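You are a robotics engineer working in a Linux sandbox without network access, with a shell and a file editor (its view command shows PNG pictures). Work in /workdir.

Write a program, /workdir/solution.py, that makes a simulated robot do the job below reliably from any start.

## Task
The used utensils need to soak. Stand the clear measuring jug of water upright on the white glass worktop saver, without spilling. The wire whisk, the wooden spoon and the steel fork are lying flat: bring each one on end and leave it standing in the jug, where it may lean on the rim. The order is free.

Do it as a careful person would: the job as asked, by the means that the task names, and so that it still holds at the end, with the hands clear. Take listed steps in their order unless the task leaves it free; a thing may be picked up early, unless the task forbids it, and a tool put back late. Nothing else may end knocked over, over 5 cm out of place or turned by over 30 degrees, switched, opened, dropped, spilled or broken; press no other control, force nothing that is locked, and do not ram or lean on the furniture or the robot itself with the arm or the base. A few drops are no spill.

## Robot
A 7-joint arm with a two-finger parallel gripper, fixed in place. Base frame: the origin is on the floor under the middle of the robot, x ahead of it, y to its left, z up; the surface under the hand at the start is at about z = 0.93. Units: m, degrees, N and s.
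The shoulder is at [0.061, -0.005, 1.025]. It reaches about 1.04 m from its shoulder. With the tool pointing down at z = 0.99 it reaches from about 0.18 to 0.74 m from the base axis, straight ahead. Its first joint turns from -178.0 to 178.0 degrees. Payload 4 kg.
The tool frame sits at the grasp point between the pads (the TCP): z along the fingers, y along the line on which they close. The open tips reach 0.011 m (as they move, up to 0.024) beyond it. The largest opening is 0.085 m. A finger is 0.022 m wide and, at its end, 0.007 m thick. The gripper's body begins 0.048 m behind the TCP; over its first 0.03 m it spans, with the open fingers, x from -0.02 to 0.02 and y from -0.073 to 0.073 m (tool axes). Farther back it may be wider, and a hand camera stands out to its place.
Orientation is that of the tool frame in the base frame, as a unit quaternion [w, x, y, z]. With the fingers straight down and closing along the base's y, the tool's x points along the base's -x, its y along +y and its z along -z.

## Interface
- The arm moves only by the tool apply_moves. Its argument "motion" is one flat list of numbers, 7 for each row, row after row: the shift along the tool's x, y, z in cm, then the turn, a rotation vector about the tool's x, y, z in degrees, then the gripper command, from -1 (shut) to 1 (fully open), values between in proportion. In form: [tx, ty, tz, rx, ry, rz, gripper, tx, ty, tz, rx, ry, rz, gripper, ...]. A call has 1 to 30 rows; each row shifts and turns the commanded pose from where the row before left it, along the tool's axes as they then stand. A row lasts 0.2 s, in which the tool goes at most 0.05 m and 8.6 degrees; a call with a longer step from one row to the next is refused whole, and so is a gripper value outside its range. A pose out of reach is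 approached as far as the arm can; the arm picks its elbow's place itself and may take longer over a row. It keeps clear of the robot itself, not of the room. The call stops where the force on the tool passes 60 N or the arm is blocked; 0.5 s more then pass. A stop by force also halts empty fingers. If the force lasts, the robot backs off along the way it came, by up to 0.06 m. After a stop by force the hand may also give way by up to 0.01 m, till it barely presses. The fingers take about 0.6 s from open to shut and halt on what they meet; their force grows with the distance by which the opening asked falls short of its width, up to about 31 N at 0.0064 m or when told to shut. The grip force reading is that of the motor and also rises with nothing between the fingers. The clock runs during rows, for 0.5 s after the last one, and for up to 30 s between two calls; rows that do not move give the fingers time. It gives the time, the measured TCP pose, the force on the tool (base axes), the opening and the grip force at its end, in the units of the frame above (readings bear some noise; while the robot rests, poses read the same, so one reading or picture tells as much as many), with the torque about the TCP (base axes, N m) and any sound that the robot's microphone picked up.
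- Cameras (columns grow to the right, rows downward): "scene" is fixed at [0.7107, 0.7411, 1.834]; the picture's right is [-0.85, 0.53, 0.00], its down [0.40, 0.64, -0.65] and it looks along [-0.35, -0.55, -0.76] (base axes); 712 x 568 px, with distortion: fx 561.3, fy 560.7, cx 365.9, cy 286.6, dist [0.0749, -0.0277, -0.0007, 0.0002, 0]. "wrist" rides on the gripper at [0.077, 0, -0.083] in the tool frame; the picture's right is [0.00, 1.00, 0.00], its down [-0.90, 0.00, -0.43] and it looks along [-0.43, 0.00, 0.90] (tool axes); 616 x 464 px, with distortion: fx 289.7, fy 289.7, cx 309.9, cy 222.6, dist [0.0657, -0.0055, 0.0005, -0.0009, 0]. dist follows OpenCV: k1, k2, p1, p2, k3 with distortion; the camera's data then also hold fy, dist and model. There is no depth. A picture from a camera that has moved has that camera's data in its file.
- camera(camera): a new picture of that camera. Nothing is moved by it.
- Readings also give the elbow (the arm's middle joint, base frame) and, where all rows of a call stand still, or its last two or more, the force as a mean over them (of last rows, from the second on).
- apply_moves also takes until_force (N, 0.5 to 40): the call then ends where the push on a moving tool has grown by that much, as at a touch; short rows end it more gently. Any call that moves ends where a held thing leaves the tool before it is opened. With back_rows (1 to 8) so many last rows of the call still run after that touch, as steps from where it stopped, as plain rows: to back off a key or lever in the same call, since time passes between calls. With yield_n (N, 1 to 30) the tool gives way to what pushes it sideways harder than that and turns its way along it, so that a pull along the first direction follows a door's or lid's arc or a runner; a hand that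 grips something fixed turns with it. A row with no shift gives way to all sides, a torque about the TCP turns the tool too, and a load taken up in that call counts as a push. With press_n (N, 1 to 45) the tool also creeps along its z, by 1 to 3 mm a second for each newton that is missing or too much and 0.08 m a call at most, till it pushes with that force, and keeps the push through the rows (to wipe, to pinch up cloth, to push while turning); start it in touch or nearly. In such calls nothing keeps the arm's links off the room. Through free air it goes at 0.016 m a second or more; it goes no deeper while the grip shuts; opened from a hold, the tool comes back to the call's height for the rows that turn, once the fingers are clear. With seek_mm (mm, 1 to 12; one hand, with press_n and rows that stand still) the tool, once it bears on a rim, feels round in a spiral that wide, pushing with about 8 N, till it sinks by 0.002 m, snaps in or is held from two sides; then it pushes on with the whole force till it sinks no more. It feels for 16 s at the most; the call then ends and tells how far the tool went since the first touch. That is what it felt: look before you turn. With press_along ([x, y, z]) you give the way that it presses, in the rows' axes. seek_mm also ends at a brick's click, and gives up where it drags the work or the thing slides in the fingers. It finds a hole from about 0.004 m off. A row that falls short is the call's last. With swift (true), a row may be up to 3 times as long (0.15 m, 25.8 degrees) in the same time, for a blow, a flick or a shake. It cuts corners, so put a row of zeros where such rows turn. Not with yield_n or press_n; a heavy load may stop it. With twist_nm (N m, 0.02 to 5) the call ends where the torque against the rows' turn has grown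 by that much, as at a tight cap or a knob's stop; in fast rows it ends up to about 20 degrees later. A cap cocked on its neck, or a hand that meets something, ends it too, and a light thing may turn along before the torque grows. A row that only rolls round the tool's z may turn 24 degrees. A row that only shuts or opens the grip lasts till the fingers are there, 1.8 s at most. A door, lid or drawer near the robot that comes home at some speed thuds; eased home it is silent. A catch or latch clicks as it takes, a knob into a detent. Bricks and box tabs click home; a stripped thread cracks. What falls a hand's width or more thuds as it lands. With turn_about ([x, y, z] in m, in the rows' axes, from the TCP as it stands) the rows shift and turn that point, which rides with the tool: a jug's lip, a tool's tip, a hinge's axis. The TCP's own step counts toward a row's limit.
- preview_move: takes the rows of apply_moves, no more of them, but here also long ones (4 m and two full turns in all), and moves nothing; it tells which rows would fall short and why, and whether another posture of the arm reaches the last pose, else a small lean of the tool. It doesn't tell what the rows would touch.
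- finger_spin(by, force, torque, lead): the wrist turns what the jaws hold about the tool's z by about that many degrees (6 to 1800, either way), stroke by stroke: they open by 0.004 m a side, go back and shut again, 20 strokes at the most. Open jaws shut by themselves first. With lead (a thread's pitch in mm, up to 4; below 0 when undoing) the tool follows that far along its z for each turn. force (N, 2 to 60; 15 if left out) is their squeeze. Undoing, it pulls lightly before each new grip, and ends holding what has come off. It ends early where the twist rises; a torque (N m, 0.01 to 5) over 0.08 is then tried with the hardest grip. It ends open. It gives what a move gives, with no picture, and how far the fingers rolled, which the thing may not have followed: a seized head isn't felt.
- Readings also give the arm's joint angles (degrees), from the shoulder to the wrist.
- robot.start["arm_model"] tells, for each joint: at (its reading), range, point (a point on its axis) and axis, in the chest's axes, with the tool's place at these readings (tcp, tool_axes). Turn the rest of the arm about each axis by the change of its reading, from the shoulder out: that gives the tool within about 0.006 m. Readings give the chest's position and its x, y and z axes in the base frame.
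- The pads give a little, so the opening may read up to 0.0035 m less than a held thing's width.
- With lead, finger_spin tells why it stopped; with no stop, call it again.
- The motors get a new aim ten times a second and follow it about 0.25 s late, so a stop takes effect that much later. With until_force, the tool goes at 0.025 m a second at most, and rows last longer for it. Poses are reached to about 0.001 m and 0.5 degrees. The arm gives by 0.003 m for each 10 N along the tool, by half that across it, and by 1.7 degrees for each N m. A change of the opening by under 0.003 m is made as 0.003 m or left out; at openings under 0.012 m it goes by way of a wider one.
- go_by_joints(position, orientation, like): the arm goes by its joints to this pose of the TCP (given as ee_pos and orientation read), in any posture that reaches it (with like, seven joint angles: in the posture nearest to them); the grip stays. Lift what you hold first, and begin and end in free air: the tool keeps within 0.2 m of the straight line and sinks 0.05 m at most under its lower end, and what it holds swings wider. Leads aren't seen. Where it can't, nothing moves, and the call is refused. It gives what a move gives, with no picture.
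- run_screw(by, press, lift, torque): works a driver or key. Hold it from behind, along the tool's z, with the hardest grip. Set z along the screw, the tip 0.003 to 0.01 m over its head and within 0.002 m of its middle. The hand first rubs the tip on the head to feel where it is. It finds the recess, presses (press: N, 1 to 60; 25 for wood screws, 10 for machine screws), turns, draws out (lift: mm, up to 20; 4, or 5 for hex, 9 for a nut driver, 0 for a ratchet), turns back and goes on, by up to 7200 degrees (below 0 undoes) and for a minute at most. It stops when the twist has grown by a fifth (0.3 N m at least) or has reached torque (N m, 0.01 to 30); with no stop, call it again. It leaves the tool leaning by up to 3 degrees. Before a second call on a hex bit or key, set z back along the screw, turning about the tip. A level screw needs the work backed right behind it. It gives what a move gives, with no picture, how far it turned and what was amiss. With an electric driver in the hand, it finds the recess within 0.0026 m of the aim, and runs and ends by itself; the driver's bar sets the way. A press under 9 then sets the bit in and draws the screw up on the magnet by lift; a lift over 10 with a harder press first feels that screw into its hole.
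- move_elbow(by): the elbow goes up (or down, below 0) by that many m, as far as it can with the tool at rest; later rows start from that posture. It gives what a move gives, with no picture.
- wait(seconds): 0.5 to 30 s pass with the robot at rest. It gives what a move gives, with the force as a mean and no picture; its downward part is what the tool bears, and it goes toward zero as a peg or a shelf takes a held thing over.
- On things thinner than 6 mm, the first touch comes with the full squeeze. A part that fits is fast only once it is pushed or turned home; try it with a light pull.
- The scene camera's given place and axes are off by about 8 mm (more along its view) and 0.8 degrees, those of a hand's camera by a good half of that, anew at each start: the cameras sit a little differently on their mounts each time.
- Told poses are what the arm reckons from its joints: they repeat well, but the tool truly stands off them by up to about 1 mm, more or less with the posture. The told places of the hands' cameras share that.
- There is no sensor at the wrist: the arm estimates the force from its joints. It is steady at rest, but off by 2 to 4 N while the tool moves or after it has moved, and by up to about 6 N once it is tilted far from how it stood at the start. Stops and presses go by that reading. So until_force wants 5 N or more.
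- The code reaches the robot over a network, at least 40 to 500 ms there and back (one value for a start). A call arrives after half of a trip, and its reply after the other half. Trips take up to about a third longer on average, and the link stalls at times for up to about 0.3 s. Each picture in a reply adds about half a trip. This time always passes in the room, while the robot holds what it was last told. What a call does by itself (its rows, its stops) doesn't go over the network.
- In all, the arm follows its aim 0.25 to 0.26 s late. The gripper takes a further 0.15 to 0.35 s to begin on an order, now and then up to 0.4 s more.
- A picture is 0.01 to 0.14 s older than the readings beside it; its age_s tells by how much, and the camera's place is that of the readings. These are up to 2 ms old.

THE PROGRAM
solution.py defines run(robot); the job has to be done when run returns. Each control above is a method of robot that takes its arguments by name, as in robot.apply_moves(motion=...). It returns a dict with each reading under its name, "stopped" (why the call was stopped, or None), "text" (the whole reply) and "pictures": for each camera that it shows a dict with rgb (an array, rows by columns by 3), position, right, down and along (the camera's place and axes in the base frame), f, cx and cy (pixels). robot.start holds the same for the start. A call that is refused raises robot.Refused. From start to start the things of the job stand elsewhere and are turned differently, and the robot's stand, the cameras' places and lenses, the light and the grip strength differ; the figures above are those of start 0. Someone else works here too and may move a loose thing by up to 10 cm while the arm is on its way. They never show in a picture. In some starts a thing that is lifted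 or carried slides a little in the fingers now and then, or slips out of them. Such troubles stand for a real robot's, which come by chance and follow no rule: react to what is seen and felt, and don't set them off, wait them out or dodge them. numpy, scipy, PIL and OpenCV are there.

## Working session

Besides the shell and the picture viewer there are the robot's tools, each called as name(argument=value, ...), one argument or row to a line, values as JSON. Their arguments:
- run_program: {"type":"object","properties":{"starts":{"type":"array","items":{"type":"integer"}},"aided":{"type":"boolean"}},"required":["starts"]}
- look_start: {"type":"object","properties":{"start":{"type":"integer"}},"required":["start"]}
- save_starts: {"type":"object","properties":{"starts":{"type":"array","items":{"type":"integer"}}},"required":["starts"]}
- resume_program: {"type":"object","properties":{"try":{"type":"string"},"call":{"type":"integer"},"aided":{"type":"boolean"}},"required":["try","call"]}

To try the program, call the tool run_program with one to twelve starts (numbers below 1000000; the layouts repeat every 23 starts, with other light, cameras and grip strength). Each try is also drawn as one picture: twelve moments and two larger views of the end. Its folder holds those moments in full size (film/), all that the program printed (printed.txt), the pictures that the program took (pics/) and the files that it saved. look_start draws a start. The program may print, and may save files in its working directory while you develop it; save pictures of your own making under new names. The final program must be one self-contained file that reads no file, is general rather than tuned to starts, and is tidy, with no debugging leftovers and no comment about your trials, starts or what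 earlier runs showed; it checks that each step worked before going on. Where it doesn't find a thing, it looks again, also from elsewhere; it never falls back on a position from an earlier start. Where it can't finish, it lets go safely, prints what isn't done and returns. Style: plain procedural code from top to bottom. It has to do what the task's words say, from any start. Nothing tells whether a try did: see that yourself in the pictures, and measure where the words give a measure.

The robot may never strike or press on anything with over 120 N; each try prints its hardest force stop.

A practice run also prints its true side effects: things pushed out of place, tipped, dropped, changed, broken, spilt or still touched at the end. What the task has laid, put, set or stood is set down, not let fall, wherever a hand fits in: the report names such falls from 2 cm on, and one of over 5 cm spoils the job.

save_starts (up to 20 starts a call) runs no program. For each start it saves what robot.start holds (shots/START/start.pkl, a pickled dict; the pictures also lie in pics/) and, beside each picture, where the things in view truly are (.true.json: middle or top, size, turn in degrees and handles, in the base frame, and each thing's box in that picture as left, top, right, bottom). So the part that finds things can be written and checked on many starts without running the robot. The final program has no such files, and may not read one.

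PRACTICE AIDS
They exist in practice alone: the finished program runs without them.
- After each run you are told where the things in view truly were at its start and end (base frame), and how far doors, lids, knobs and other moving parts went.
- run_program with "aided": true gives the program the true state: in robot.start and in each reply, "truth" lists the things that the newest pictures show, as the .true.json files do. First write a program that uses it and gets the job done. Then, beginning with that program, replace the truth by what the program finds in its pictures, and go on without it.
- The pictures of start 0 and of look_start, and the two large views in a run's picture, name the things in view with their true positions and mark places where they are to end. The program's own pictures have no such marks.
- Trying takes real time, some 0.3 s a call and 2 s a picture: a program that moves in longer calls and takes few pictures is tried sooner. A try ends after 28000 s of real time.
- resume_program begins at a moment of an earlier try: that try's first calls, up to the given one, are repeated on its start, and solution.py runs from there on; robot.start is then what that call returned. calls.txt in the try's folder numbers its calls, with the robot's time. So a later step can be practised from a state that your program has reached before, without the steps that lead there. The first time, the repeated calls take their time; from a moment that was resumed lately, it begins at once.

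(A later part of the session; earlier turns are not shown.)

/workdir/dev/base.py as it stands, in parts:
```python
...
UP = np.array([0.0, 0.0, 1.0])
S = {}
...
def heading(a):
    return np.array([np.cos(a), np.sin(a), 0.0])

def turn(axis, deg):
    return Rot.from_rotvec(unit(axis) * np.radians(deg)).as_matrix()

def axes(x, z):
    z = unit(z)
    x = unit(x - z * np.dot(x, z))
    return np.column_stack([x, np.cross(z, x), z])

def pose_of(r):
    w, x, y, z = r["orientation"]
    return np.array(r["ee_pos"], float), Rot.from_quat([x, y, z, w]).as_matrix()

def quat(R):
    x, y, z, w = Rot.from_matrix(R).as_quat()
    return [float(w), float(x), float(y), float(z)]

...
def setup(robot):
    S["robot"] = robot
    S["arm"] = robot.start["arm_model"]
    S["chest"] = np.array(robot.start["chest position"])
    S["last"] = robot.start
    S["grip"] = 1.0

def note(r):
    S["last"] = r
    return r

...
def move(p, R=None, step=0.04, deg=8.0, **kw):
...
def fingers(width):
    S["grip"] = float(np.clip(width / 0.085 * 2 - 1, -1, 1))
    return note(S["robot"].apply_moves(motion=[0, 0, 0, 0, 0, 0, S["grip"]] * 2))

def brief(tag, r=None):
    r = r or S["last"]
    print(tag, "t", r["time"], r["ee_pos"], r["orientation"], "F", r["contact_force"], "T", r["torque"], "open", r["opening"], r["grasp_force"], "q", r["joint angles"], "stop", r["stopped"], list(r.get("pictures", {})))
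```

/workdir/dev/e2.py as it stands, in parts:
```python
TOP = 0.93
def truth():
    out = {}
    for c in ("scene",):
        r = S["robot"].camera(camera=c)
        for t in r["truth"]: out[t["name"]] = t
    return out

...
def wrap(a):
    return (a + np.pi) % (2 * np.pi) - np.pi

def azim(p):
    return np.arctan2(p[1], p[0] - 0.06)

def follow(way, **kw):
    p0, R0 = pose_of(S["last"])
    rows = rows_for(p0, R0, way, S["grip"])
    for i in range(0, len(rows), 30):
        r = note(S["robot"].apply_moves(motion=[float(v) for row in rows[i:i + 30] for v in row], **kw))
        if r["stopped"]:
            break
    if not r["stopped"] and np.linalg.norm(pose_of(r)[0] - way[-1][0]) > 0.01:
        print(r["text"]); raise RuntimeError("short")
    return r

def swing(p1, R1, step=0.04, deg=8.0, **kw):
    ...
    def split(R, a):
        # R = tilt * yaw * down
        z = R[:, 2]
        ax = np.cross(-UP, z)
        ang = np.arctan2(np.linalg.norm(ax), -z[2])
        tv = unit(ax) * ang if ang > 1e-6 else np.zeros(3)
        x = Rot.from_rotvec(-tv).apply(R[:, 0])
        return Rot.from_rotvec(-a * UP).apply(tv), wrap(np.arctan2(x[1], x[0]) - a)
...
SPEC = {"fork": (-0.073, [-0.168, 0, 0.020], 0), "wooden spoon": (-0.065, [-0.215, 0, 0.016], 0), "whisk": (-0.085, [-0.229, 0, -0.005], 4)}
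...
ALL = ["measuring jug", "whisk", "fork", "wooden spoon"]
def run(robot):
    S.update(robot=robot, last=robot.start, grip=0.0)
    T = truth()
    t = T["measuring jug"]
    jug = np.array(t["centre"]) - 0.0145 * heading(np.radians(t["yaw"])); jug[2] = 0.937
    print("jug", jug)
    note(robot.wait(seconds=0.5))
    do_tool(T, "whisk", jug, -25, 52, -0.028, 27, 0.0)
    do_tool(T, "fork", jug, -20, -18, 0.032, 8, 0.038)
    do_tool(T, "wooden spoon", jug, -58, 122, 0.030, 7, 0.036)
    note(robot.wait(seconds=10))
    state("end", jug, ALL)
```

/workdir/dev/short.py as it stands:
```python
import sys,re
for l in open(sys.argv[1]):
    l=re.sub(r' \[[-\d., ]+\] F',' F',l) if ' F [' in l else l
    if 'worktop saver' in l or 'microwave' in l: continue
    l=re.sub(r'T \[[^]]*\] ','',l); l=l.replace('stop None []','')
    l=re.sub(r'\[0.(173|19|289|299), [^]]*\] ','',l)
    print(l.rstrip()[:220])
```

View /workdir/dev/v.png

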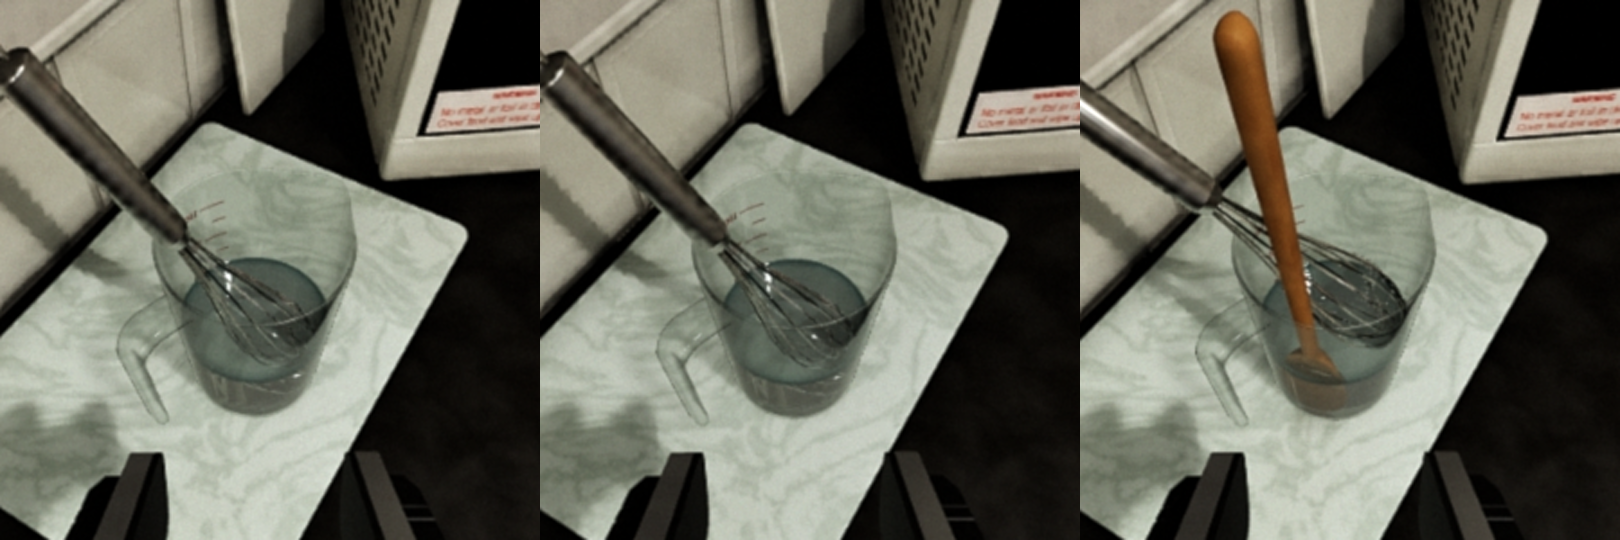

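```bash
cd /workdir; cat runs/007_start4/calls.txt | tr '\n' ';' | sed 's/apply_moves/m/g; s/ s / /g'
python3 - <<'E'
s=open('dev/e2.py').read()
s=s[:s.index("def run(robot)")]+'''
def wk(tag, jug):
    T = {t["name"]: t for t in S["last"]["truth"]}
    out = tag + " F %s" % S["last"]["contact_force"]
    for n, off in (("whisk", 0.013), ("wooden spoon", 0)):
        c = np.array(T[n]["centre"]) - jug; h = np.array(T[n]["handles"][0]) - jug
        out += " | %s c %s h %s %s %s" % (n[:2], (c * 1000).round(), (h * 1000).round(), T[n]["yaw"], T[n]["tilt"])
    print(out)

def run(robot):
    S.update(robot=robot, last=robot.start, grip=-1.0)
    jug = np.array([0.72000326, -0.20893829, 0.937])
    wk("start", jug)
    e = heading(azim(jug) + np.radians(-58)); d = heading(azim(jug) + np.radians(122))
    R0 = axes(UP, e); tip_t = np.array(SPEC["wooden spoon"][1]); top, foot, lean = 0.036, 0.030, 7
    for s in np.linspace(0, 1, 16)[1:]:
        R1 = turn(np.cross(UP, d), lean * s) @ R0
        follow([(jug + d * (top + (foot - top) * s) + UP * (0.175 - 0.155 * s) - R1 @ tip_t, R1)])
        wk("%.3f" % (0.175 - 0.155 * s), jug)
    for i in range(5):
        note(robot.wait(seconds=2)); wk("wait", jug)
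'''
open('dev/e3.py','w').write(s)
E
cat dev/base.py dev/e3.py > solution.py
```

```text
1 7.0 go_by_joints;2 8.4 m;3 11.4 m;4 11.4 camera;5 13.1 m;6 14.6 m;7 14.7 camera;8 16.3 m;9 17.4 wait;10 17.4 camera;11 17.5 camera;12 22.9 m;13 22.9 camera;14 26.4 m;15 28.6 m;16 30.1 m;17 31.8 m;18 31.9 camera;19 33.0 wait;20 33.9 m;21 40.5 m;22 42.7 m;23 44.6 m;24 46.0 m;25 47.8 m;26 54.4 m;27 55.1 m;28 58.1 m;29 60.4 m;30 61.6 m;31 65.3 m;32 69.9 m;33 71.3 m;34 72.9 m;35 73.8 m;36 75.9 m;37 76.0 camera;38 76.1 camera;39 78.2 m;40 79.2 m;41 81.8 m;42 83.8 m;43 85.4 m;44 86.5 m;45 89.1 m;46 92.1 m;47 94.6 m;48 95.8 m;49 99.4 m;50 102.0 m;51 103.5 m;52 105.1 m;53 106.1 m;54 108.3 m;55 108.6 camera;56 108.7 camera;57 110.7 m;58 111.7 m;59 114.6 m;60 117.3 m;61 118.9 m;62 120.7 m;63 122.8 m;64 125.8 m;65 127.8 m;66 128.8 m;67 132.3 m;68 136.9 m;69 138.5 m;70 140.1 m;71 141.1 m;72 143.3 m;73 143.3 camera;74 143.4 camera;75 145.6 m;76 156.2 wait;
```

resume_program(
  try="007_start4",
  call=66,
  aided=true,
)

```text
start 4: the program ran to its end; ended at 158 s after 20 calls; force stops 0; side effects: none; picture: runs/008_start4/film.png
truly, at the start (base frame, m): measuring jug middle [0.443, -0.074, 1.002], turned 93.0 degrees; glass worktop saver middle [0.768, -0.225, 0.933], turned -179.0 degrees; whisk middle [0.598, 0.175, 0.957], turned 14.0 degrees; wooden spoon middle [0.496, 0.326, 0.938], turned -164.0 degrees; fork middle [0.416, 0.497, 0.935], turned 55.0 degrees
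truly, at the end (base frame, m): measuring jug middle [0.724, -0.195, 1.009], turned 74.0 degrees; glass worktop saver middle [0.768, -0.225, 0.933], turned -179.0 degrees; whisk middle [0.745, -0.192, 1.067], turned -148.0 degrees; wooden spoon middle [0.496, 0.326, 0.938], turned -164.0 degrees; fork middle [0.758, -0.236, 1.036], turned 149.0 degrees; blind slat middle [1.045, -0.14, 1.2], turned to 0.0 degrees (shut -2.0, open 62.0); blind slat middle [1.045, -0.14, 1.244], turned to 0.0 degrees (shut -2.0, open 62.0); blind slat middle [1.045, -0.14, 1.288], turned to 0.0 degrees (shut -2.0, open 62.0); blind slat middle [1.045, -0.14, 1.332], turned to 0.0 degrees (shut -2.0, open 62.0); blind slat middle [1.045, -0.14, 1.376], turned to 0.0 degrees (shut -2.0, open 62.0); blind slat middle [1.045, -0.14, 1.42], turned to 0.0 degrees (shut -2.0, open 62.0)
truly, parts that move: lower microwave door turns from 0 (shut) to 100 (open) degrees: 0 at the start, 0 to 0 on the way, 0 at the end; blind slat turns from -2 (shut) to 62 (open) degrees: 0 at the start, 0 to 0 on the way, 0 at the end; blind slat turns from -2 (shut) to 62 (open) degrees: 0 at the start, 0 to 0 on the way, 0 at the end; blind slat turns from -2 (shut) to 62 (open) degrees: 0 at the start, 0 to 0 on the way, 0 at the end; blind slat turns from -2 (shut) to 62 (open) degrees: 0 at the start, 0 to 0 on the way, 0 at the end; blind slat turns from -2 (shut) to 62 (open) degrees: 0 at the start, 0 to 0 on the way, 0 at the end; blind slat turns from -2 (shut) to 62 (open) degrees: 0 at the start, 0 to 0 on the way, 0 at the end; blind slat turns from -2 (shut) to 62 (open) degrees: 0 at the start, 0 to 0 on the way, 0 at the end
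 196.] -148.0 74 | wo c [-224.  535.    1.] h [-167.  551.   -1.] -164.0 0
0.144 F [2.3, 1.5, 3.5] | wh c [ 25.  17. 130.] h [ 68.  34. 196.] -148.0 74 | wo c [-224.  535.    1.] h [-167.  551.   -1.] -164.0 0
0.134 F [2.3, 1.4, 3.0] | wh c [ 25.  17. 130.] h [ 68.  34. 196.] -148.0 74 | wo c [-224.  535.    1.] h [-167.  551.   -1.] -164.0 0
0.123 F [3.1, 0.8, 3.0] | wh c [ 25.  17. 130.] h [ 68.  34. 196.] -148.0 74 | wo c [-224.  535.    1.] h [-167.  551.   -1.] -164.0 0
0.113 F [2.1, 2.0, 1.3] | wh c [ 25.  17. 130.] h [ 68.  34. 196.] -148.0 74 | wo c [-224.  535.    1.] h [-167.  551.   -1.] -164.0 0
0.103 F [3.0, 0.2, 3.7] | wh c [ 25.  17. 130.] h [ 68.  34. 196.] -148.0 74 | wo c [-224.  535.    1.] h [-167.  551.   -1.] -164.0 0
0.092 F [1.9, 0.6, 3.5] | wh c [ 25.  17. 130.] h [ 68.  34. 196.] -148.0 74 | wo c [-224.  535.    1.] h [-167.  551.   -1.] -164.0 0
0.082 F [2.7, 1.8, 2.2] | wh c [ 25.  17. 130.] h [ 68.  34. 196.] -148.0 74 | wo c [-224.  535.    1.] h [-167.  551.   -1.] -164.0 0
0.072 F [1.8, 1.0, 3.4] | wh c [ 25.  17. 130.] h [ 68.  34. 196.] -148.0 74 | wo c [-224.  535.    1.] h [-167.  551.   -1.] -164.0 0
0.061 F [1.6, 0.4, 2.9] | wh c [ 25.  17. 130.] h [ 68.  34. 196.] -148.0 74 | wo c [-224.  535.    1.] h [-167.  551.   -1.] -164.0 0
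0.051 F [1.6, 1.9, 3.1] | wh c [ 25.  17. 130.] h [ 68.  34. 196.] -148.0 74 | wo c [-224.  535.    1.] h [-167.  551.   -1.] -164.0 0
0.041 F [3.9, 2.3, 4.2] | wh c [ 25.  17. 130.] h [ 68.  34. 196.] -148.0 74 | wo c [-224.  535.    1.] h [-167.  551.   -1.] -164.0 0
0.030 F [2.4, 2.8, 4.7] | wh c [ 25.  17. 130.] h [ 68.  34. 196.] -148.0 74 | wo c [-224.  535.    1.] h [-167.  551.   -1.] -164.0 0
0.020 F [2.3, 1.8, 2.6] | wh c [ 25.  17. 130.] h [ 68.  34. 196.] -148.0 74 | wo c [-224.  535.    1.] h [-167.  551.   -1.] -164.0 0
wait F [2.0, 1.9, 2.8] | wh c [ 25.  17. 130.] h [ 68.  34. 196.] -148.0 74 | wo c [-224.  535.    1.] h [-167.  551.   -1.] -164.0 0
wait F [1.8, 2.0, 3.2] | wh c [ 25.  17. 130.] h [ 68.  34. 196.] -148.0 74 | wo c [-224.  535.    1.] h [-167.  551.   -1.] -164.0 0
wait F [1.9, 2.0, 3.1] | wh c [ 25.  17. 130.] h [ 68.  34. 196.] -148.0 74 | wo c [-224.  535.    1.] h [-167.  551.   -1.] -164.0 0
wait F [1.8, 1.9, 3.1] | wh c [ 25.  17. 130.] h [ 68.  34. 196.] -148.0 74 | wo c [-224.  535.    1.] h [-167.  551.   -1.] -164.0 0
wait F [1.9, 2.0, 2.9] | wh c [ 25.  17. 130.] h [ 68.  34. 196.] -148.0 74 | wo c [-224.  535.    1.] h [-167.  551.   -1.] -164.0 0
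```

```bash
cd /workdir; d=$(ls -d runs/* | tail -1); cat $d/printed.txt | sed 's/  */ /g; s/\. / /g; s/\.\]/]/g' | head -8
```

```text
start F [1.8, 0.9, 3.4] | wh c [ 25 17 130] h [ 68 34 196] -148.0 74 | wo c [-224 535 1] h [-167 551 -1] -164.0 0
0.165 F [2.5, 0.8, 4.1] | wh c [ 25 17 130] h [ 68 34 196] -148.0 74 | wo c [-224 535 1] h [-167 551 -1] -164.0 0
0.154 F [1.7, 2.2, 2.1] | wh c [ 25 17 130] h [ 68 34 196] -148.0 74 | wo c [-224 535 1] h [-167 551 -1] -164.0 0
0.144 F [2.3, 1.5, 3.5] | wh c [ 25 17 130] h [ 68 34 196] -148.0 74 | wo c [-224 535 1] h [-167 551 -1] -164.0 0
0.134 F [2.3, 1.4, 3.0] | wh c [ 25 17 130] h [ 68 34 196] -148.0 74 | wo c [-224 535 1] h [-167 551 -1] -164.0 0
0.123 F [3.1, 0.8, 3.0] | wh c [ 25 17 130] h [ 68 34 196] -148.0 74 | wo c [-224 535 1] h [-167 551 -1] -164.0 0
0.113 F [2.1, 2.0, 1.3] | wh c [ 25 17 130] h [ 68 34 196] -148.0 74 | wo c [-224 535 1] h [-167 551 -1] -164.0 0
0.103 F [3.0, 0.2, 3.7] | wh c [ 25 17 130] h [ 68 34 196] -148.0 74 | wo c [-224 535 1] h [-167 551 -1] -164.0 0
```

```bash
cd /workdir
python3 - <<'E'
s=open('dev/e2.py').read()
s=s[:s.index("SPEC = ")]+'''
SPEC = {"fork": (-0.073, [-0.168, 0, 0.018], 0), "wooden spoon": (-0.065, [-0.215, 0, 0.014], 0), "whisk": (-0.085, [-0.229, 0, -0.006], 4)}
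ALL = ["whisk", "fork", "wooden spoon"]
def state(tag, jug):
    T = {t["name"]: t for t in S["last"]["truth"]}
    out = "%s F%s" % (tag, S["last"]["contact_force"])
    for n in ALL:
        if n not in T: continue
        t = T[n]; c = np.array(t["centre"]) - jug
        if np.hypot(*c[:2]) > 0.2: continue
        if n == "fork":
            out += " | fo c%s %s %s" % ((c * 1000).round().astype(int), t["tilt"], t["foot_top_z"]); continue
        h = np.array(t["handles"][0]) - jug
        out += " | %s c%s h%s %s" % (n[:2], (c * 1000).round().astype(int), (h * 1000).round().astype(int), t["tilt"])
    print(" ".join(out.split()))

def do_tool(T, name, jug, head, lean_dir, foot, lean, top, zend=0.006, fine=False):
    t = T[name]
    u = heading(np.radians(t["yaw"]))
    at, tip_t, slope = SPEC[name]
    tip_t = np.array(tip_t)
    g = np.array(t["centre"]) + u * at; g[2] = TOP + 0.0235
    R = axes(-u, -UP)
    fingers(0.04)
    swing([g[0], g[1], 1.08], R)
    move(g + UP * 0.004, R, step=0.02)
    move(g, R, step=0.002)
    fingers(0); brief("shut")
    move([g[0], g[1], 1.06], R, step=0.02); brief("lift")
    L = -tip_t[0]
    a = azim(jug) + 0.55
    sh = np.array([0.06, 0, 0])
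    hs = heading(a - np.radians(60))
    swing(sh + heading(a) * 0.50 + UP * 1.08, axes(hs, -UP))
    swing(sh + heading(a) * 0.50 + UP * (1.11 + L), axes(UP, hs))
    e = heading(azim(jug) + np.radians(head))
    d = heading(azim(jug) + np.radians(lean_dir))
    R0 = axes(UP, e) @ turn([0, 1, 0], slope)
    swing(jug + d * top + UP * 0.175 - R0 @ tip_t - e * 0.08, R0)
    move(jug + d * top + UP * 0.175 - R0 @ tip_t, R0); state("over " + name, jug)
    way = []
    for s in np.linspace(0, 1, 16)[1:]:
        R1 = turn(np.cross(UP, d), lean * s) @ R0
        way.append((jug + d * (top + (foot - top) * s) + UP * (0.175 - 0.16 * s) - R1 @ tip_t, R1))
        if fine:
            follow(way[-1:]); state("%.3f" % (0.175 - 0.16 * s), jug)
    if not fine: follow(way); state("in", jug)
    p1 = way[-1][0]
    move(p1 - UP * (0.015 - zend), R1, step=0.002)
    print("tip", (pose_of(S["last"])[0] + pose_of(S["last"])[1] @ tip_t - jug))
    state("bottom", jug)
    p, R = pose_of(S["last"])
    fingers(0.04); state("open", jug)
    move(p - R[:, 2] * 0.07, R, step=0.015); state("away", jug)
    move(p - R[:, 2] * 0.07 + UP * 0.05 - e * 0.06, R); state("away2", jug)
    swing(jug - heading(azim(jug) - 0.7) * 0.2 + UP * 0.28, axes(UP, heading(azim(jug) - 0.7) - UP * 0.8))
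    S["robot"].camera(camera="wrist"); S["robot"].camera(camera="scene")
    swing(sh + heading(a) * 0.46 + UP * 1.15, axes(hs, -UP))
    state("later", jug)

def run(robot):
    S.update(robot=robot, last=robot.start, grip=0.0)
    T = truth()
    t = T["measuring jug"]
    jug = np.array(t["centre"]) - 0.0145 * heading(np.radians(t["yaw"])); jug[2] = 0.937
    note(robot.wait(seconds=0.5))
    do_tool(T, "whisk", jug, -25, 52, -0.034, 29, 0.0, 0.008)
    do_tool(T, "fork", jug, -20, -18, 0.032, 8, 0.038, 0.006, True)
    do_tool(T, "wooden spoon", jug, -58, 122, 0.030, 7, 0.036, 0.006, True)
    note(robot.wait(seconds=10))
    state("end", jug)
'''
open('dev/e2.py','w').write(s)
E
cat dev/base.py dev/e2.py > solution.py
```

```text
(no output)
```

resume_program(
  try="004_start4",
  call=17,
  aided=true,
)

```text
start 4: the program crashed; ended at 99 s after 37 calls; force stops 0; side effects: fork1 is still touched; picture: runs/009_start4/film.png
truly, at the start (base frame, m): measuring jug middle [0.443, -0.074, 1.002], turned 93.0 degrees; glass worktop saver middle [0.768, -0.225, 0.933], turned -179.0 degrees; whisk middle [0.598, 0.175, 0.957], turned 14.0 degrees; wooden spoon middle [0.496, 0.326, 0.938], turned -164.0 degrees; fork middle [0.416, 0.497, 0.935], turned 55.0 degrees
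truly, at the end (base frame, m): measuring jug middle [0.724, -0.196, 1.01], turned 74.0 degrees; glass worktop saver middle [0.768, -0.225, 0.933], turned -179.0 degrees; whisk middle [0.588, 0.173, 0.957], turned 13.0 degrees; wooden spoon middle [0.496, 0.326, 0.938], turned -164.0 degrees; fork middle [0.758, -0.237, 1.176], turned -28.0 degrees; blind slat middle [1.045, -0.14, 1.244], turned to 0.0 degrees (shut -2.0, open 62.0); blind slat middle [1.045, -0.14, 1.288], turned to 0.0 degrees (shut -2.0, open 62.0); blind slat middle [1.045, -0.14, 1.2], turned to 0.0 degrees (shut -2.0, open 62.0); blind slat middle [1.045, -0.14, 1.332], turned to 0.0 degrees (shut -2.0, open 62.0); blind slat middle [1.045, -0.14, 1.376], turned to 0.0 degrees (shut -2.0, open 62.0); blind slat middle [1.045, -0.14, 1.42], turned to 0.0 degrees (shut -2.0, open 62.0); upper microwave door middle [0.614, -0.566, 1.314], turned to 0.0 degrees (shut 0.0, open 100.0); blind slat middle [1.045, -0.14, 1.464], turned to 0.0 degrees (shut -2.0, open 62.0); blind slat middle [1.045, -0.14, 1.508], turned to 0.0 degrees (shut -2.0, open 62.0); chopping board middle [0.921, -0.555, 1.096], turned 180.0 degrees; lower microwave door middle [0.575, -0.563, 1.062], turned to 0.0 degrees (shut 0.0, open 100.0)
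truly, parts that move: lower microwave door turns from 0 (shut) to 100 (open) degrees: 0 at the start, 0 to 0 on the way, 0 at the end; blind slat turns from -2 (shut) to 62 (open) degrees: 0 at the start, 0 to 0 on the way, 0 at the end; blind slat turns from -2 (shut) to 62 (open) degrees: 0 at the start, 0 to 0 on the way, 0 at the end; blind slat turns from -2 (shut) to 62 (open) degrees: 0 at the start, 0 to 0 on the way, 0 at the end; blind slat turns from -2 (shut) to 62 (open) degrees: 0 at the start, 0 to 0 on the way, 0 at the end; blind slat turns from -2 (shut) to 62 (open) degrees: 0 at the start, 0 to 0 on the way, 0 at the end; blind slat turns from -2 (shut) to 62 (open) degrees: 0 at the start, 0 to 0 on the way, 0 at the end; blind slat turns from -2 (shut) to 62 (open) degrees: 0 at the start, 0 to 0 on the way, 0 at the end
shut t 47.2 [0.5155, 0.1543, 0.9543] [0.0, -0.122, 0.993, -0.001] F [0.1, -0.6, 4.1] T [-0.34, 0.3, 0.05] open 0.0204 34.8 q [-14.1, 40.0, -57.8, 85.9, 34.7, 73.4, 146.2] stop None []
lift t 49.1 [0.5152, 0.1545, 1.0592] [0.0, -0.122, 0.993, -0.001] F [0.6, -0.3, 0.7] T [-0.19, 0.17, 0.03] open 0.0 28.0 q [-13.3, 35.0, -60.5, 72.5, 30.0, 88.7, 151.2] stop stopped in row 6: the held thing left the tool; the commanded pose is now the measured one []
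over whisk F[-0.3, 1.8, 2.9]
in F[1.4, 1.3, 3.5]
tip [-0.02866033 -0.01849324  0.00773994]
bottom F[1.6, 1.6, 3.9]
open F[1.5, 1.8, 3.8]
away F[0.9, 1.6, 4.3]
away2 F[0.0, 2.0, 1.8]
later F[0.5, -0.1, 1.2]
shut t 84.2 [0.3739, 0.4371, 0.9543] [-0.002, -0.462, 0.887, 0.001] F [0.4, 0.6, 2.3] T [-0.53, 0.2, 0.09] open 0.0089 34.9 q [72.2, 37.4, 33.0, 75.3, -20.4, 73.3, -163.7] stop None []
lift t 86.0 [0.3747, 0.437, 1.0594] [0.002, -0.461, 0.887, -0.001] F [-0.4, 0.9, -0.5] T [-0.18, 0.1, 0.08] open 0.0089 34.6 q [71.2, 33.9, 34.2, 61.1, -18.2, 89.7, -166.7] stop None []
over fork F[0.9, 2.2, 3.4] | fo c[ 37 -26 268] 94 [1.11, 1.301]
0.164 F[0.9, 0.5, 3.9] | fo c[ 37 -27 259] 94 [1.101, 1.292]
0.154 F[1.9, 0.6, 4.3] | fo c[ 37 -26 248] 93 [1.09, 1.28]
0.143 F[2.6, 2.5, 7.3] | fo c[ 38 -27 240] 93 [1.081, 1.272]
time: 99.0
ee_pos: [0.7391, -0.2233, 1.2502]
orientation: [0.224, 0.674, -0.234, 0.664]
contact_force: [1.6, 3.1, 20.2]
torque: [0.56, 0.15, -0.35]
opening: 0.0092
grasp_force: 34.4
joint angles: [23.1, 25.9, 39.9, 98.0, 129.7, 30.0, -152.4]
elbow: [0.2351, 0.0669, 1.4009]
joints allow a turn about the tool's z of: [30.0, -360.0]
chest position: [-0.0003, 0.0001, 1.0248]
chest axes: [[1.0, 0.0, 0.0004], [0.0, 1.0, -0.0002], [-0.0004, 0.0002, 1.0]]
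Traceback (most recent call last):
  File "solution.py", line 250, in run
    do_tool(T, "fork", jug, -20, -18, 0.032, 8, 0.038, 0.006, True)
    ~~~~~~~^^^^^^^^^^^^^^^^^^^^^^^^^^^^^^^^^^^^^^^^^^^^^^^^^^^^^^^^
  File "solution.py", line 228, in do_tool
    follow(way[-1:]); state("%.3f" % (0.175 - 0.16 * s), jug)
    ~~~~~~^^^^^^^^^^
  File "solution.py", line 115, in follow
    print(r["text"]); raise RuntimeError("short")
                      ^^^^^^^^^^^^^^^^^^^^^^^^^^^
RuntimeError: short
```

```bash
cd /workdir; d=$(ls -d runs/* | tail -1); python3 dev/short.py $d/printed.txt | cut -c1-140 | head -42
```

```text
shut t 47.2 [0.5155, 0.1543, 0.9543] F [0.1, -0.6, 4.1] open 0.0204 34.8 q [-14.1, 40.0, -57.8, 85.9, 34.7, 73.4, 146.2]
lift t 49.1 [0.5152, 0.1545, 1.0592] F [0.6, -0.3, 0.7] open 0.0 28.0 q [-13.3, 35.0, -60.5, 72.5, 30.0, 88.7, 151.2] stop stopped in row 6:
over whisk F[-0.3, 1.8, 2.9]
in F[1.4, 1.3, 3.5]
tip [-0.02866033 -0.01849324  0.00773994]
bottom F[1.6, 1.6, 3.9]
open F[1.5, 1.8, 3.8]
away F[0.9, 1.6, 4.3]
away2 F[0.0, 2.0, 1.8]
later F[0.5, -0.1, 1.2]
shut t 84.2 [0.3739, 0.4371, 0.9543] F [0.4, 0.6, 2.3] open 0.0089 34.9 q [72.2, 37.4, 33.0, 75.3, -20.4, 73.3, -163.7]
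lift t 86.0 [0.3747, 0.437, 1.0594] F [-0.4, 0.9, -0.5] open 0.0089 34.6 q [71.2, 33.9, 34.2, 61.1, -18.2, 89.7, -166.7]
over fork F[0.9, 2.2, 3.4] | fo c[ 37 -26 268] 94 [1.11, 1.301]
0.164 F[0.9, 0.5, 3.9] | fo c[ 37 -27 259] 94 [1.101, 1.292]
0.154 F[1.9, 0.6, 4.3] | fo c[ 37 -26 248] 93 [1.09, 1.28]
0.143 F[2.6, 2.5, 7.3] | fo c[ 38 -27 240] 93 [1.081, 1.272]
time: 99.0
ee_pos: [0.7391, -0.2233, 1.2502]
orientation: [0.224, 0.674, -0.234, 0.664]
contact_force: [1.6, 3.1, 20.2]
torque: [0.56, 0.15, -0.35]
opening: 0.0092
grasp_force: 34.4
joint angles: [23.1, 25.9, 39.9, 98.0, 129.7, 30.0, -152.4]
elbow: [0.2351, 0.0669, 1.4009]
joints allow a turn about the tool's z of: [30.0, -360.0]
chest position: [-0.0003, 0.0001, 1.0248]
chest axes: [[1.0, 0.0, 0.0004], [0.0, 1.0, -0.0002], [-0.0004, 0.0002, 1.0]]
Traceback (most recent call last):
  File "solution.py", line 250, in run
    do_tool(T, "fork", jug, -20, -18, 0.032, 8, 0.038, 0.006, True)
    ~~~~~~~^^^^^^^^^^^^^^^^^^^^^^^^^^^^^^^^^^^^^^^^^^^^^^^^^^^^^^^^
  File "solution.py", line 228, in do_tool
    follow(way[-1:]); state("%.3f" % (0.175 - 0.16 * s), jug)
    ~~~~~~^^^^^^^^^^
  File "solution.py", line 115, in follow
    print(r["text"]); raise RuntimeError("short")
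                      ^^^^^^^^^^^^^^^^^^^^^^^^^^^
```

```bash
cd /workdir
python3 - <<'E'
s=open('dev/e2.py').read()
a=s.index("def do_tool")
s=s[:a].replace('"fork": (-0.073, [-0.168, 0, 0.018], 0)','"fork": (-0.067, [-0.162, 0, 0.0235], 0)')+'''
SH = np.array([0.06, 0, 0])
def things():
    return {t["name"]: t for t in S["last"]["truth"]}

def look_pose(cam, along, xdir):
    R = axes(xdir, along) @ turn([0, 1, 0], 25.5)
    return np.array(cam) - R @ np.array([0.077, 0, -0.083]), R

def survey():
    fingers(0.085)
    for k, a in enumerate((60, 22, -16, -54)):
        h = heading(np.radians(a))
        p, R = look_pose(SH + h * 0.40 + UP * 1.39, -UP + 0.12 * h, h)
        if k == 0:
            note(S["robot"].go_by_joints(position=[float(v) for v in p], orientation=quat(R), like=[a, -10, 0, 70, 0, 90, 0]))
        else:
            swing(p, R)
        brief("survey"); S["robot"].camera(camera="wrist")

def in_hand(name):
    t = things()[name]; p, R = pose_of(S["last"])
    c = R.T @ (np.array(t["centre"]) - p)
    if name == "fork":
        th = np.radians(t["tilt"] - 90); off = np.array([-0.095, 0, 0.0045])
    else:
        d = c - R.T @ (np.array(t["handles"][0]) - p)
        th = np.arctan2(d[2], -d[0]) - (np.arctan2(-0.013, 0.08) if name == "whisk" else np.arctan2(-0.002, 0.06))
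        off = np.array([-0.1445, 0, -0.003]) if name == "whisk" else np.array([-0.15, 0, -0.002])
    tip = c + turn([0, 1, 0], np.degrees(th)) @ off
    print("in hand", name, "centre", c.round(4), "sag", round(np.degrees(th), 1), "tip", tip.round(4))
    return tip, np.degrees(th)

def do_tool(name, jug, head, lean_dir, path, lean, fine=False):
    S["robot"].camera(camera="scene"); note(S["robot"].wait(seconds=0.5))
    t = things()[name]
    u = heading(np.radians(t["yaw"]))
    at, tip_t, slope = SPEC[name]
    g = np.array(t["centre"]) + u * at; g[2] = TOP + 0.0238
    R = axes(-u, -UP)
    fingers(0.085)
    swing([g[0], g[1], 1.09], R); S["robot"].camera(camera="wrist")
    S["grip"] = 0.0
    move(g + UP * 0.006, R, step=0.02); S["robot"].camera(camera="wrist")
    move(g, R, step=0.002)
    fingers(0); brief("shut"); S["robot"].camera(camera="wrist")
    L = -tip_t[0]
    a = azim(jug) + 0.55
    hs = heading(a - np.radians(60))
    for k, (p, R) in enumerate((([g[0], g[1], 1.04], R), (SH + heading(a) * 0.50 + UP * 1.06, axes(hs, -UP)), (SH + heading(a) * 0.50 + UP * (1.11 + L), axes(UP, hs)))):
        r = swing(p, R, step=0.03)
        if r["opening"] < 0.004:
            brief("LOST"); swing(SH + heading(a) * 0.46 + UP * 1.15, axes(hs, -UP)); return False
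    S["robot"].camera(camera="wrist"); S["robot"].camera(camera="scene"); note(S["robot"].wait(seconds=0.5))
    tip_t, sag = in_hand(name)
    e = heading(azim(jug) + np.radians(head))
    d = heading(azim(jug) + np.radians(lean_dir))
    R0 = axes(UP, e) @ turn([0, 1, 0], slope - sag)
    zs, rs = zip(*path)
    swing(jug + d * rs[0] + UP * zs[0] - R0 @ tip_t - e * 0.08, R0)
    move(jug + d * rs[0] + UP * zs[0] - R0 @ tip_t, R0); state("over " + name, jug)
    way = []
    for s in np.linspace(0, 1, 15)[1:]:
        z = zs[0] + (zs[-1] + 0.008 - zs[0]) * s
        R1 = turn(np.cross(UP, d), lean * s) @ R0
        way.append((jug + d * np.interp(z, zs[::-1], rs[::-1]) + UP * z - R1 @ tip_t, R1))
        if fine:
            follow(way[-1:]); state("%.3f" % z, jug)
    if not fine: follow(way); state("in", jug)
    move(way[-1][0] - UP * 0.008, R1, step=0.002)
    state("bottom", jug)
    p, R = pose_of(S["last"])
    fingers(0.04); state("open", jug)
    move(p - R[:, 2] * 0.07, R, step=0.015); state("away", jug)
    move(p - R[:, 2] * 0.07 + UP * 0.05 - e * 0.06, R)
    look_jug(jug)
    swing(SH + heading(a) * 0.46 + UP * 1.15, axes(hs, -UP))
    state("later", jug)
    return True

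def look_jug(jug):
    S["grip"] = 1.0
    for da in (-0.2, -1.0):
        h = heading(azim(jug) + da)
        p, R = look_pose(jug - h * 0.27 + UP * 0.34, h - UP * 0.85, UP)
        swing(p, R); brief("look"); S["robot"].camera(camera="wrist")

def do_jug():
    t = things()["measuring jug"]
    hy = np.radians(t["yaw"])
    c = np.array(t["centre"]) - 0.0145 * heading(hy); c[2] = TOP
    az = azim(c)
    p, R = look_pose(c + UP * 0.36 - heading(az) * 0.03, -UP, heading(az)); swing(p, R); S["robot"].camera(camera="wrist")
    phi = hy + np.pi / 2
    rad = heading(phi)
    z = -UP * np.cos(0.1) - rad * np.sin(0.1)
    x = np.cross(UP, rad)
    if x @ heading(az) < 0: x = -x
    R = axes(x, z)
    g = c + rad * 0.0575 + UP * 0.145 + z * 0.012
    swing(g - z * 0.07, R); brief("above")
    S["robot"].camera(camera="wrist")
    fingers(0.045)
    move(g, R, step=0.015); brief("at")
    fingers(0); brief("shut"); S["robot"].camera(camera="wrist")
    move(g + UP * 0.022, R, step=0.005); brief("lifted")
    goal = np.array(things()["glass worktop saver"]["centre"]); goal[2] = TOP
    e = heading(azim(goal))
    goal -= e * max(0, np.hypot(goal[0] - 0.06, goal[1]) - 0.67)
    Q = Rot.from_rotvec(UP * wrap(azim(goal) + np.pi - phi)).as_matrix()
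    g2, R2 = goal + Q @ (g - c), Q @ R
    swing(g2 + UP * 0.022, R2, step=0.015, deg=4); brief("over"); S["robot"].camera(camera="wrist")
    move(g2 + UP * 0.003, R2, step=0.002, until_force=7); brief("down")
    fingers(0.04); brief("open")
    move(g2 - R2[:, 2] * 0.06 + UP * 0.007, R2, step=0.015)
    move(g2 - R2[:, 2] * 0.06 + UP * 0.04 - e * 0.15, R2)
    look_jug(goal)
    print("goal", goal)

def run(robot):
    setup(robot)
    survey()
    do_jug()
    t = things()["measuring jug"]
    jug = np.array(t["centre"]) - 0.0145 * heading(np.radians(t["yaw"])); jug[2] = 0.937
    print("jug", jug, t["yaw"] - np.degrees(azim(jug)))
    for job in (("whisk", -25, 52, [(0.175, 0.0), (0.008, -0.034)], 29, False),
                ("fork", -20, -18, [(0.175, 0.025), (0.13, 0.028), (0.09, 0.038), (0.006, 0.032)], 8, True),
                ("wooden spoon", -58, 122, [(0.175, 0.025), (0.12, 0.028), (0.08, 0.036), (0.006, 0.031)], 7, True)):
        for k in range(3):
            if do_tool(job[0], jug, *job[1:]): break
    note(robot.wait(seconds=10))
    state("end", jug)
'''
open('dev/e2.py','w').write(s)
E
cat dev/base.py dev/e2.py > solution.py
```

```text
(no output)
```

run_program(
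  starts=[12],
  aided=true,
)

```text
start 12: the program crashed; ended at 271 s after 159 calls; force stops 0; side effects: jug tipped; spilled 494 ml or g; wooden spoon is still touched; something was spilt; picture: runs/010_start12/film.png
truly, at the start (base frame, m): measuring jug middle [0.392, -0.059, 1.002], turned -43.0 degrees; glass worktop saver middle [0.718, -0.175, 0.933], turned -179.0 degrees; whisk middle [0.556, 0.216, 0.957], turned -3.0 degrees; wooden spoon middle [0.415, 0.341, 0.938], turned -160.0 degrees; fork middle [0.453, 0.482, 0.935], turned -20.0 degrees
truly, at the end (base frame, m): measuring jug middle [0.662, -0.089, 0.985], turned 47.0 degrees; glass worktop saver middle [0.718, -0.175, 0.933], turned -179.0 degrees; whisk middle [0.424, 0.074, 0.957], turned -74.0 degrees; wooden spoon middle [0.696, -0.135, 1.188], turned -58.0 degrees; fork middle [0.591, 0.053, 0.94], turned -86.0 degrees; blind slat middle [0.995, -0.09, 1.244], turned to 0.0 degrees (shut -2.0, open 62.0); blind slat middle [0.995, -0.09, 1.288], turned to 0.0 degrees (shut -2.0, open 62.0); blind slat middle [0.995, -0.09, 1.2], turned to 0.0 degrees (shut -2.0, open 62.0); blind slat middle [0.995, -0.09, 1.332], turned to 0.0 degrees (shut -2.0, open 62.0); blind slat middle [0.995, -0.09, 1.376], turned to 0.0 degrees (shut -2.0, open 62.0); blind slat middle [0.995, -0.09, 1.42], turned to 0.0 degrees (shut -2.0, open 62.0); blind slat middle [0.995, -0.09, 1.464], turned to 0.0 degrees (shut -2.0, open 62.0); blind slat middle [0.995, -0.09, 1.508], turned to 0.0 degrees (shut -2.0, open 62.0); upper microwave door middle [0.564, -0.516, 1.314], turned to 0.0 degrees (shut 0.0, open 100.0)
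truly, parts that move: upper microwave door turns from 0 (shut) to 100 (open) degrees: 0 at the start, 0 to 0 on the way, 0 at the end; lower microwave door turns from 0 (shut) to 100 (open) degrees: 0 at the start, 0 to 0 on the way, 0 at the end; lower microwave power dial turns from 0 (shut) to 180 (open) degrees: 180 at the start, 180 to 180 on the way, 180 at the end; lower microwave timer dial turns from 0 (shut) to 300 (open) degrees: 0 at the start, 0 to 0 on the way, 0 at the end; blind slat turns from -2 (shut) to 62 (open) degrees: 0 at the start, 0 to 0 on the way, 0 at the end; blind slat turns from -2 (shut) to 62 (open) degrees: 0 at the start, 0 to 0 on the way, 0 at the end; blind slat turns from -2 (shut) to 62 (open) degrees: 0 at the start, 0 to 0 on the way, 0 at the end; blind slat turns from -2 (shut) to 62 (open) degrees: 0 at the start, 0 to 0 on the way, 0 at the end
1.147]
bottom F[0.4, 0.2, 27.8] | wh c[-12 45 124] h[-11 84 196] 126 | fo c[ 33 -20 112] 80 [0.955, 1.144]
open F[-1.2, 0.5, 29.4] | wh c[-12 45 126] h[-18 86 196] 128 | fo c[ 39 -16 101] 83 [0.943, 1.134]
away F[6.8, -0.4, 24.0] | wh c[-68 94 139] h[-95 160 178] 157 | fo c[-11 18 123] 113 [0.971, 1.15]
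look t 232.8 [0.522, -0.08, 1.1826] [0.14, 0.773, -0.18, 0.593] F [2.2, 0.0, 1.8] T [0.06, 0.11, -0.08] open 0.0851 0.0 q [15.7, -7.8, 0.6, 132.4, 107.1, 42.2, -125.3] stop None []
look t 235.4 [0.6445, 0.0264, 1.1817] [0.357, 0.64, -0.47, 0.492] F [3.2, -0.4, 2.3] T [0.19, 0.11, -0.37] open 0.0851 0.1 q [33.2, 41.4, 2.4, 62.8, 70.2, 98.7, -107.6] stop None []
later F[-0.8, -1.3, 2.4]
shut t 249.9 [0.4764, 0.3632, 0.9543] [-0.001, 0.985, 0.172, 0.0] F [-1.2, -0.3, 2.2] T [0.05, -0.24, -0.01] open 0.0125 31.7 q [24.2, 41.1, -32.9, 70.1, 21.6, 74.7, -36.4] stop None []
in hand wooden spoon centre [-0.0658  0.0001  0.0175] sag 1.5 tip [-2.158e-01  1.000e-04  1.930e-02]
over wooden spoon F[4.4, 0.9, 0.5] | wo c[ -6 25 317] h[ -6 22 377] 89
0.163 F[4.9, 1.6, 2.8] | wo c[ -7 24 306] h[ -7 22 365] 89
0.152 F[4.2, 1.4, 1.3] | wo c[ -7 26 294] h[ -7 25 354] 90
0.140 F[3.4, 0.9, 0.7] | wo c[ -8 26 284] h[ -8 26 343] 91
0.129 F[5.1, 0.0, 1.8] | wo c[ -7 29 272] h[ -7 29 331] 91
0.118 F[3.3, 1.0, 1.9] | wo c[ -9 31 260] h[-10 32 320] 92
0.106 F[4.3, 2.5, 5.7] | wo c[-10 35 251] h[-11 36 311] 92
time: 271.2
ee_pos: [0.6894, -0.116, 1.2592]
orientation: [0.427, 0.55, -0.415, 0.585]
contact_force: [4.4, 2.9, 20.8]
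torque: [0.05, -0.22, -0.51]
opening: 0.0119
grasp_force: 31.4
joint angles: [20.3, 40.2, 3.8, 68.7, 90.2, 90.6, -109.7]
elbow: [0.317, 0.0892, 1.3461]
joints allow a turn about the tool's z of: [60.0, -280.0]
chest position: [-0.0003, -0.0002, 1.0248]
chest axes: [[1.0, 0.0, 0.0004], [0.0, 1.0, -0.0001], [-0.0004, 0.0001, 1.0]]
Traceback (most recent call last):
  File "solution.py", line 329, in run
    if do_tool(job[0], jug, *job[1:]): break
       ~~~~~~~^^^^^^^^^^^^^^^^^^^^^^^
  File "solution.py", line 266, in do_tool
    follow(way[-1:]); state("%.3f" % z, jug)
    ~~~~~~^^^^^^^^^^
  File "solution.py", line 115, in follow
    print(r["text"]); raise RuntimeError("short")
                      ^^^^^^^^^^^^^^^^^^^^^^^^^^^
RuntimeError: short
```

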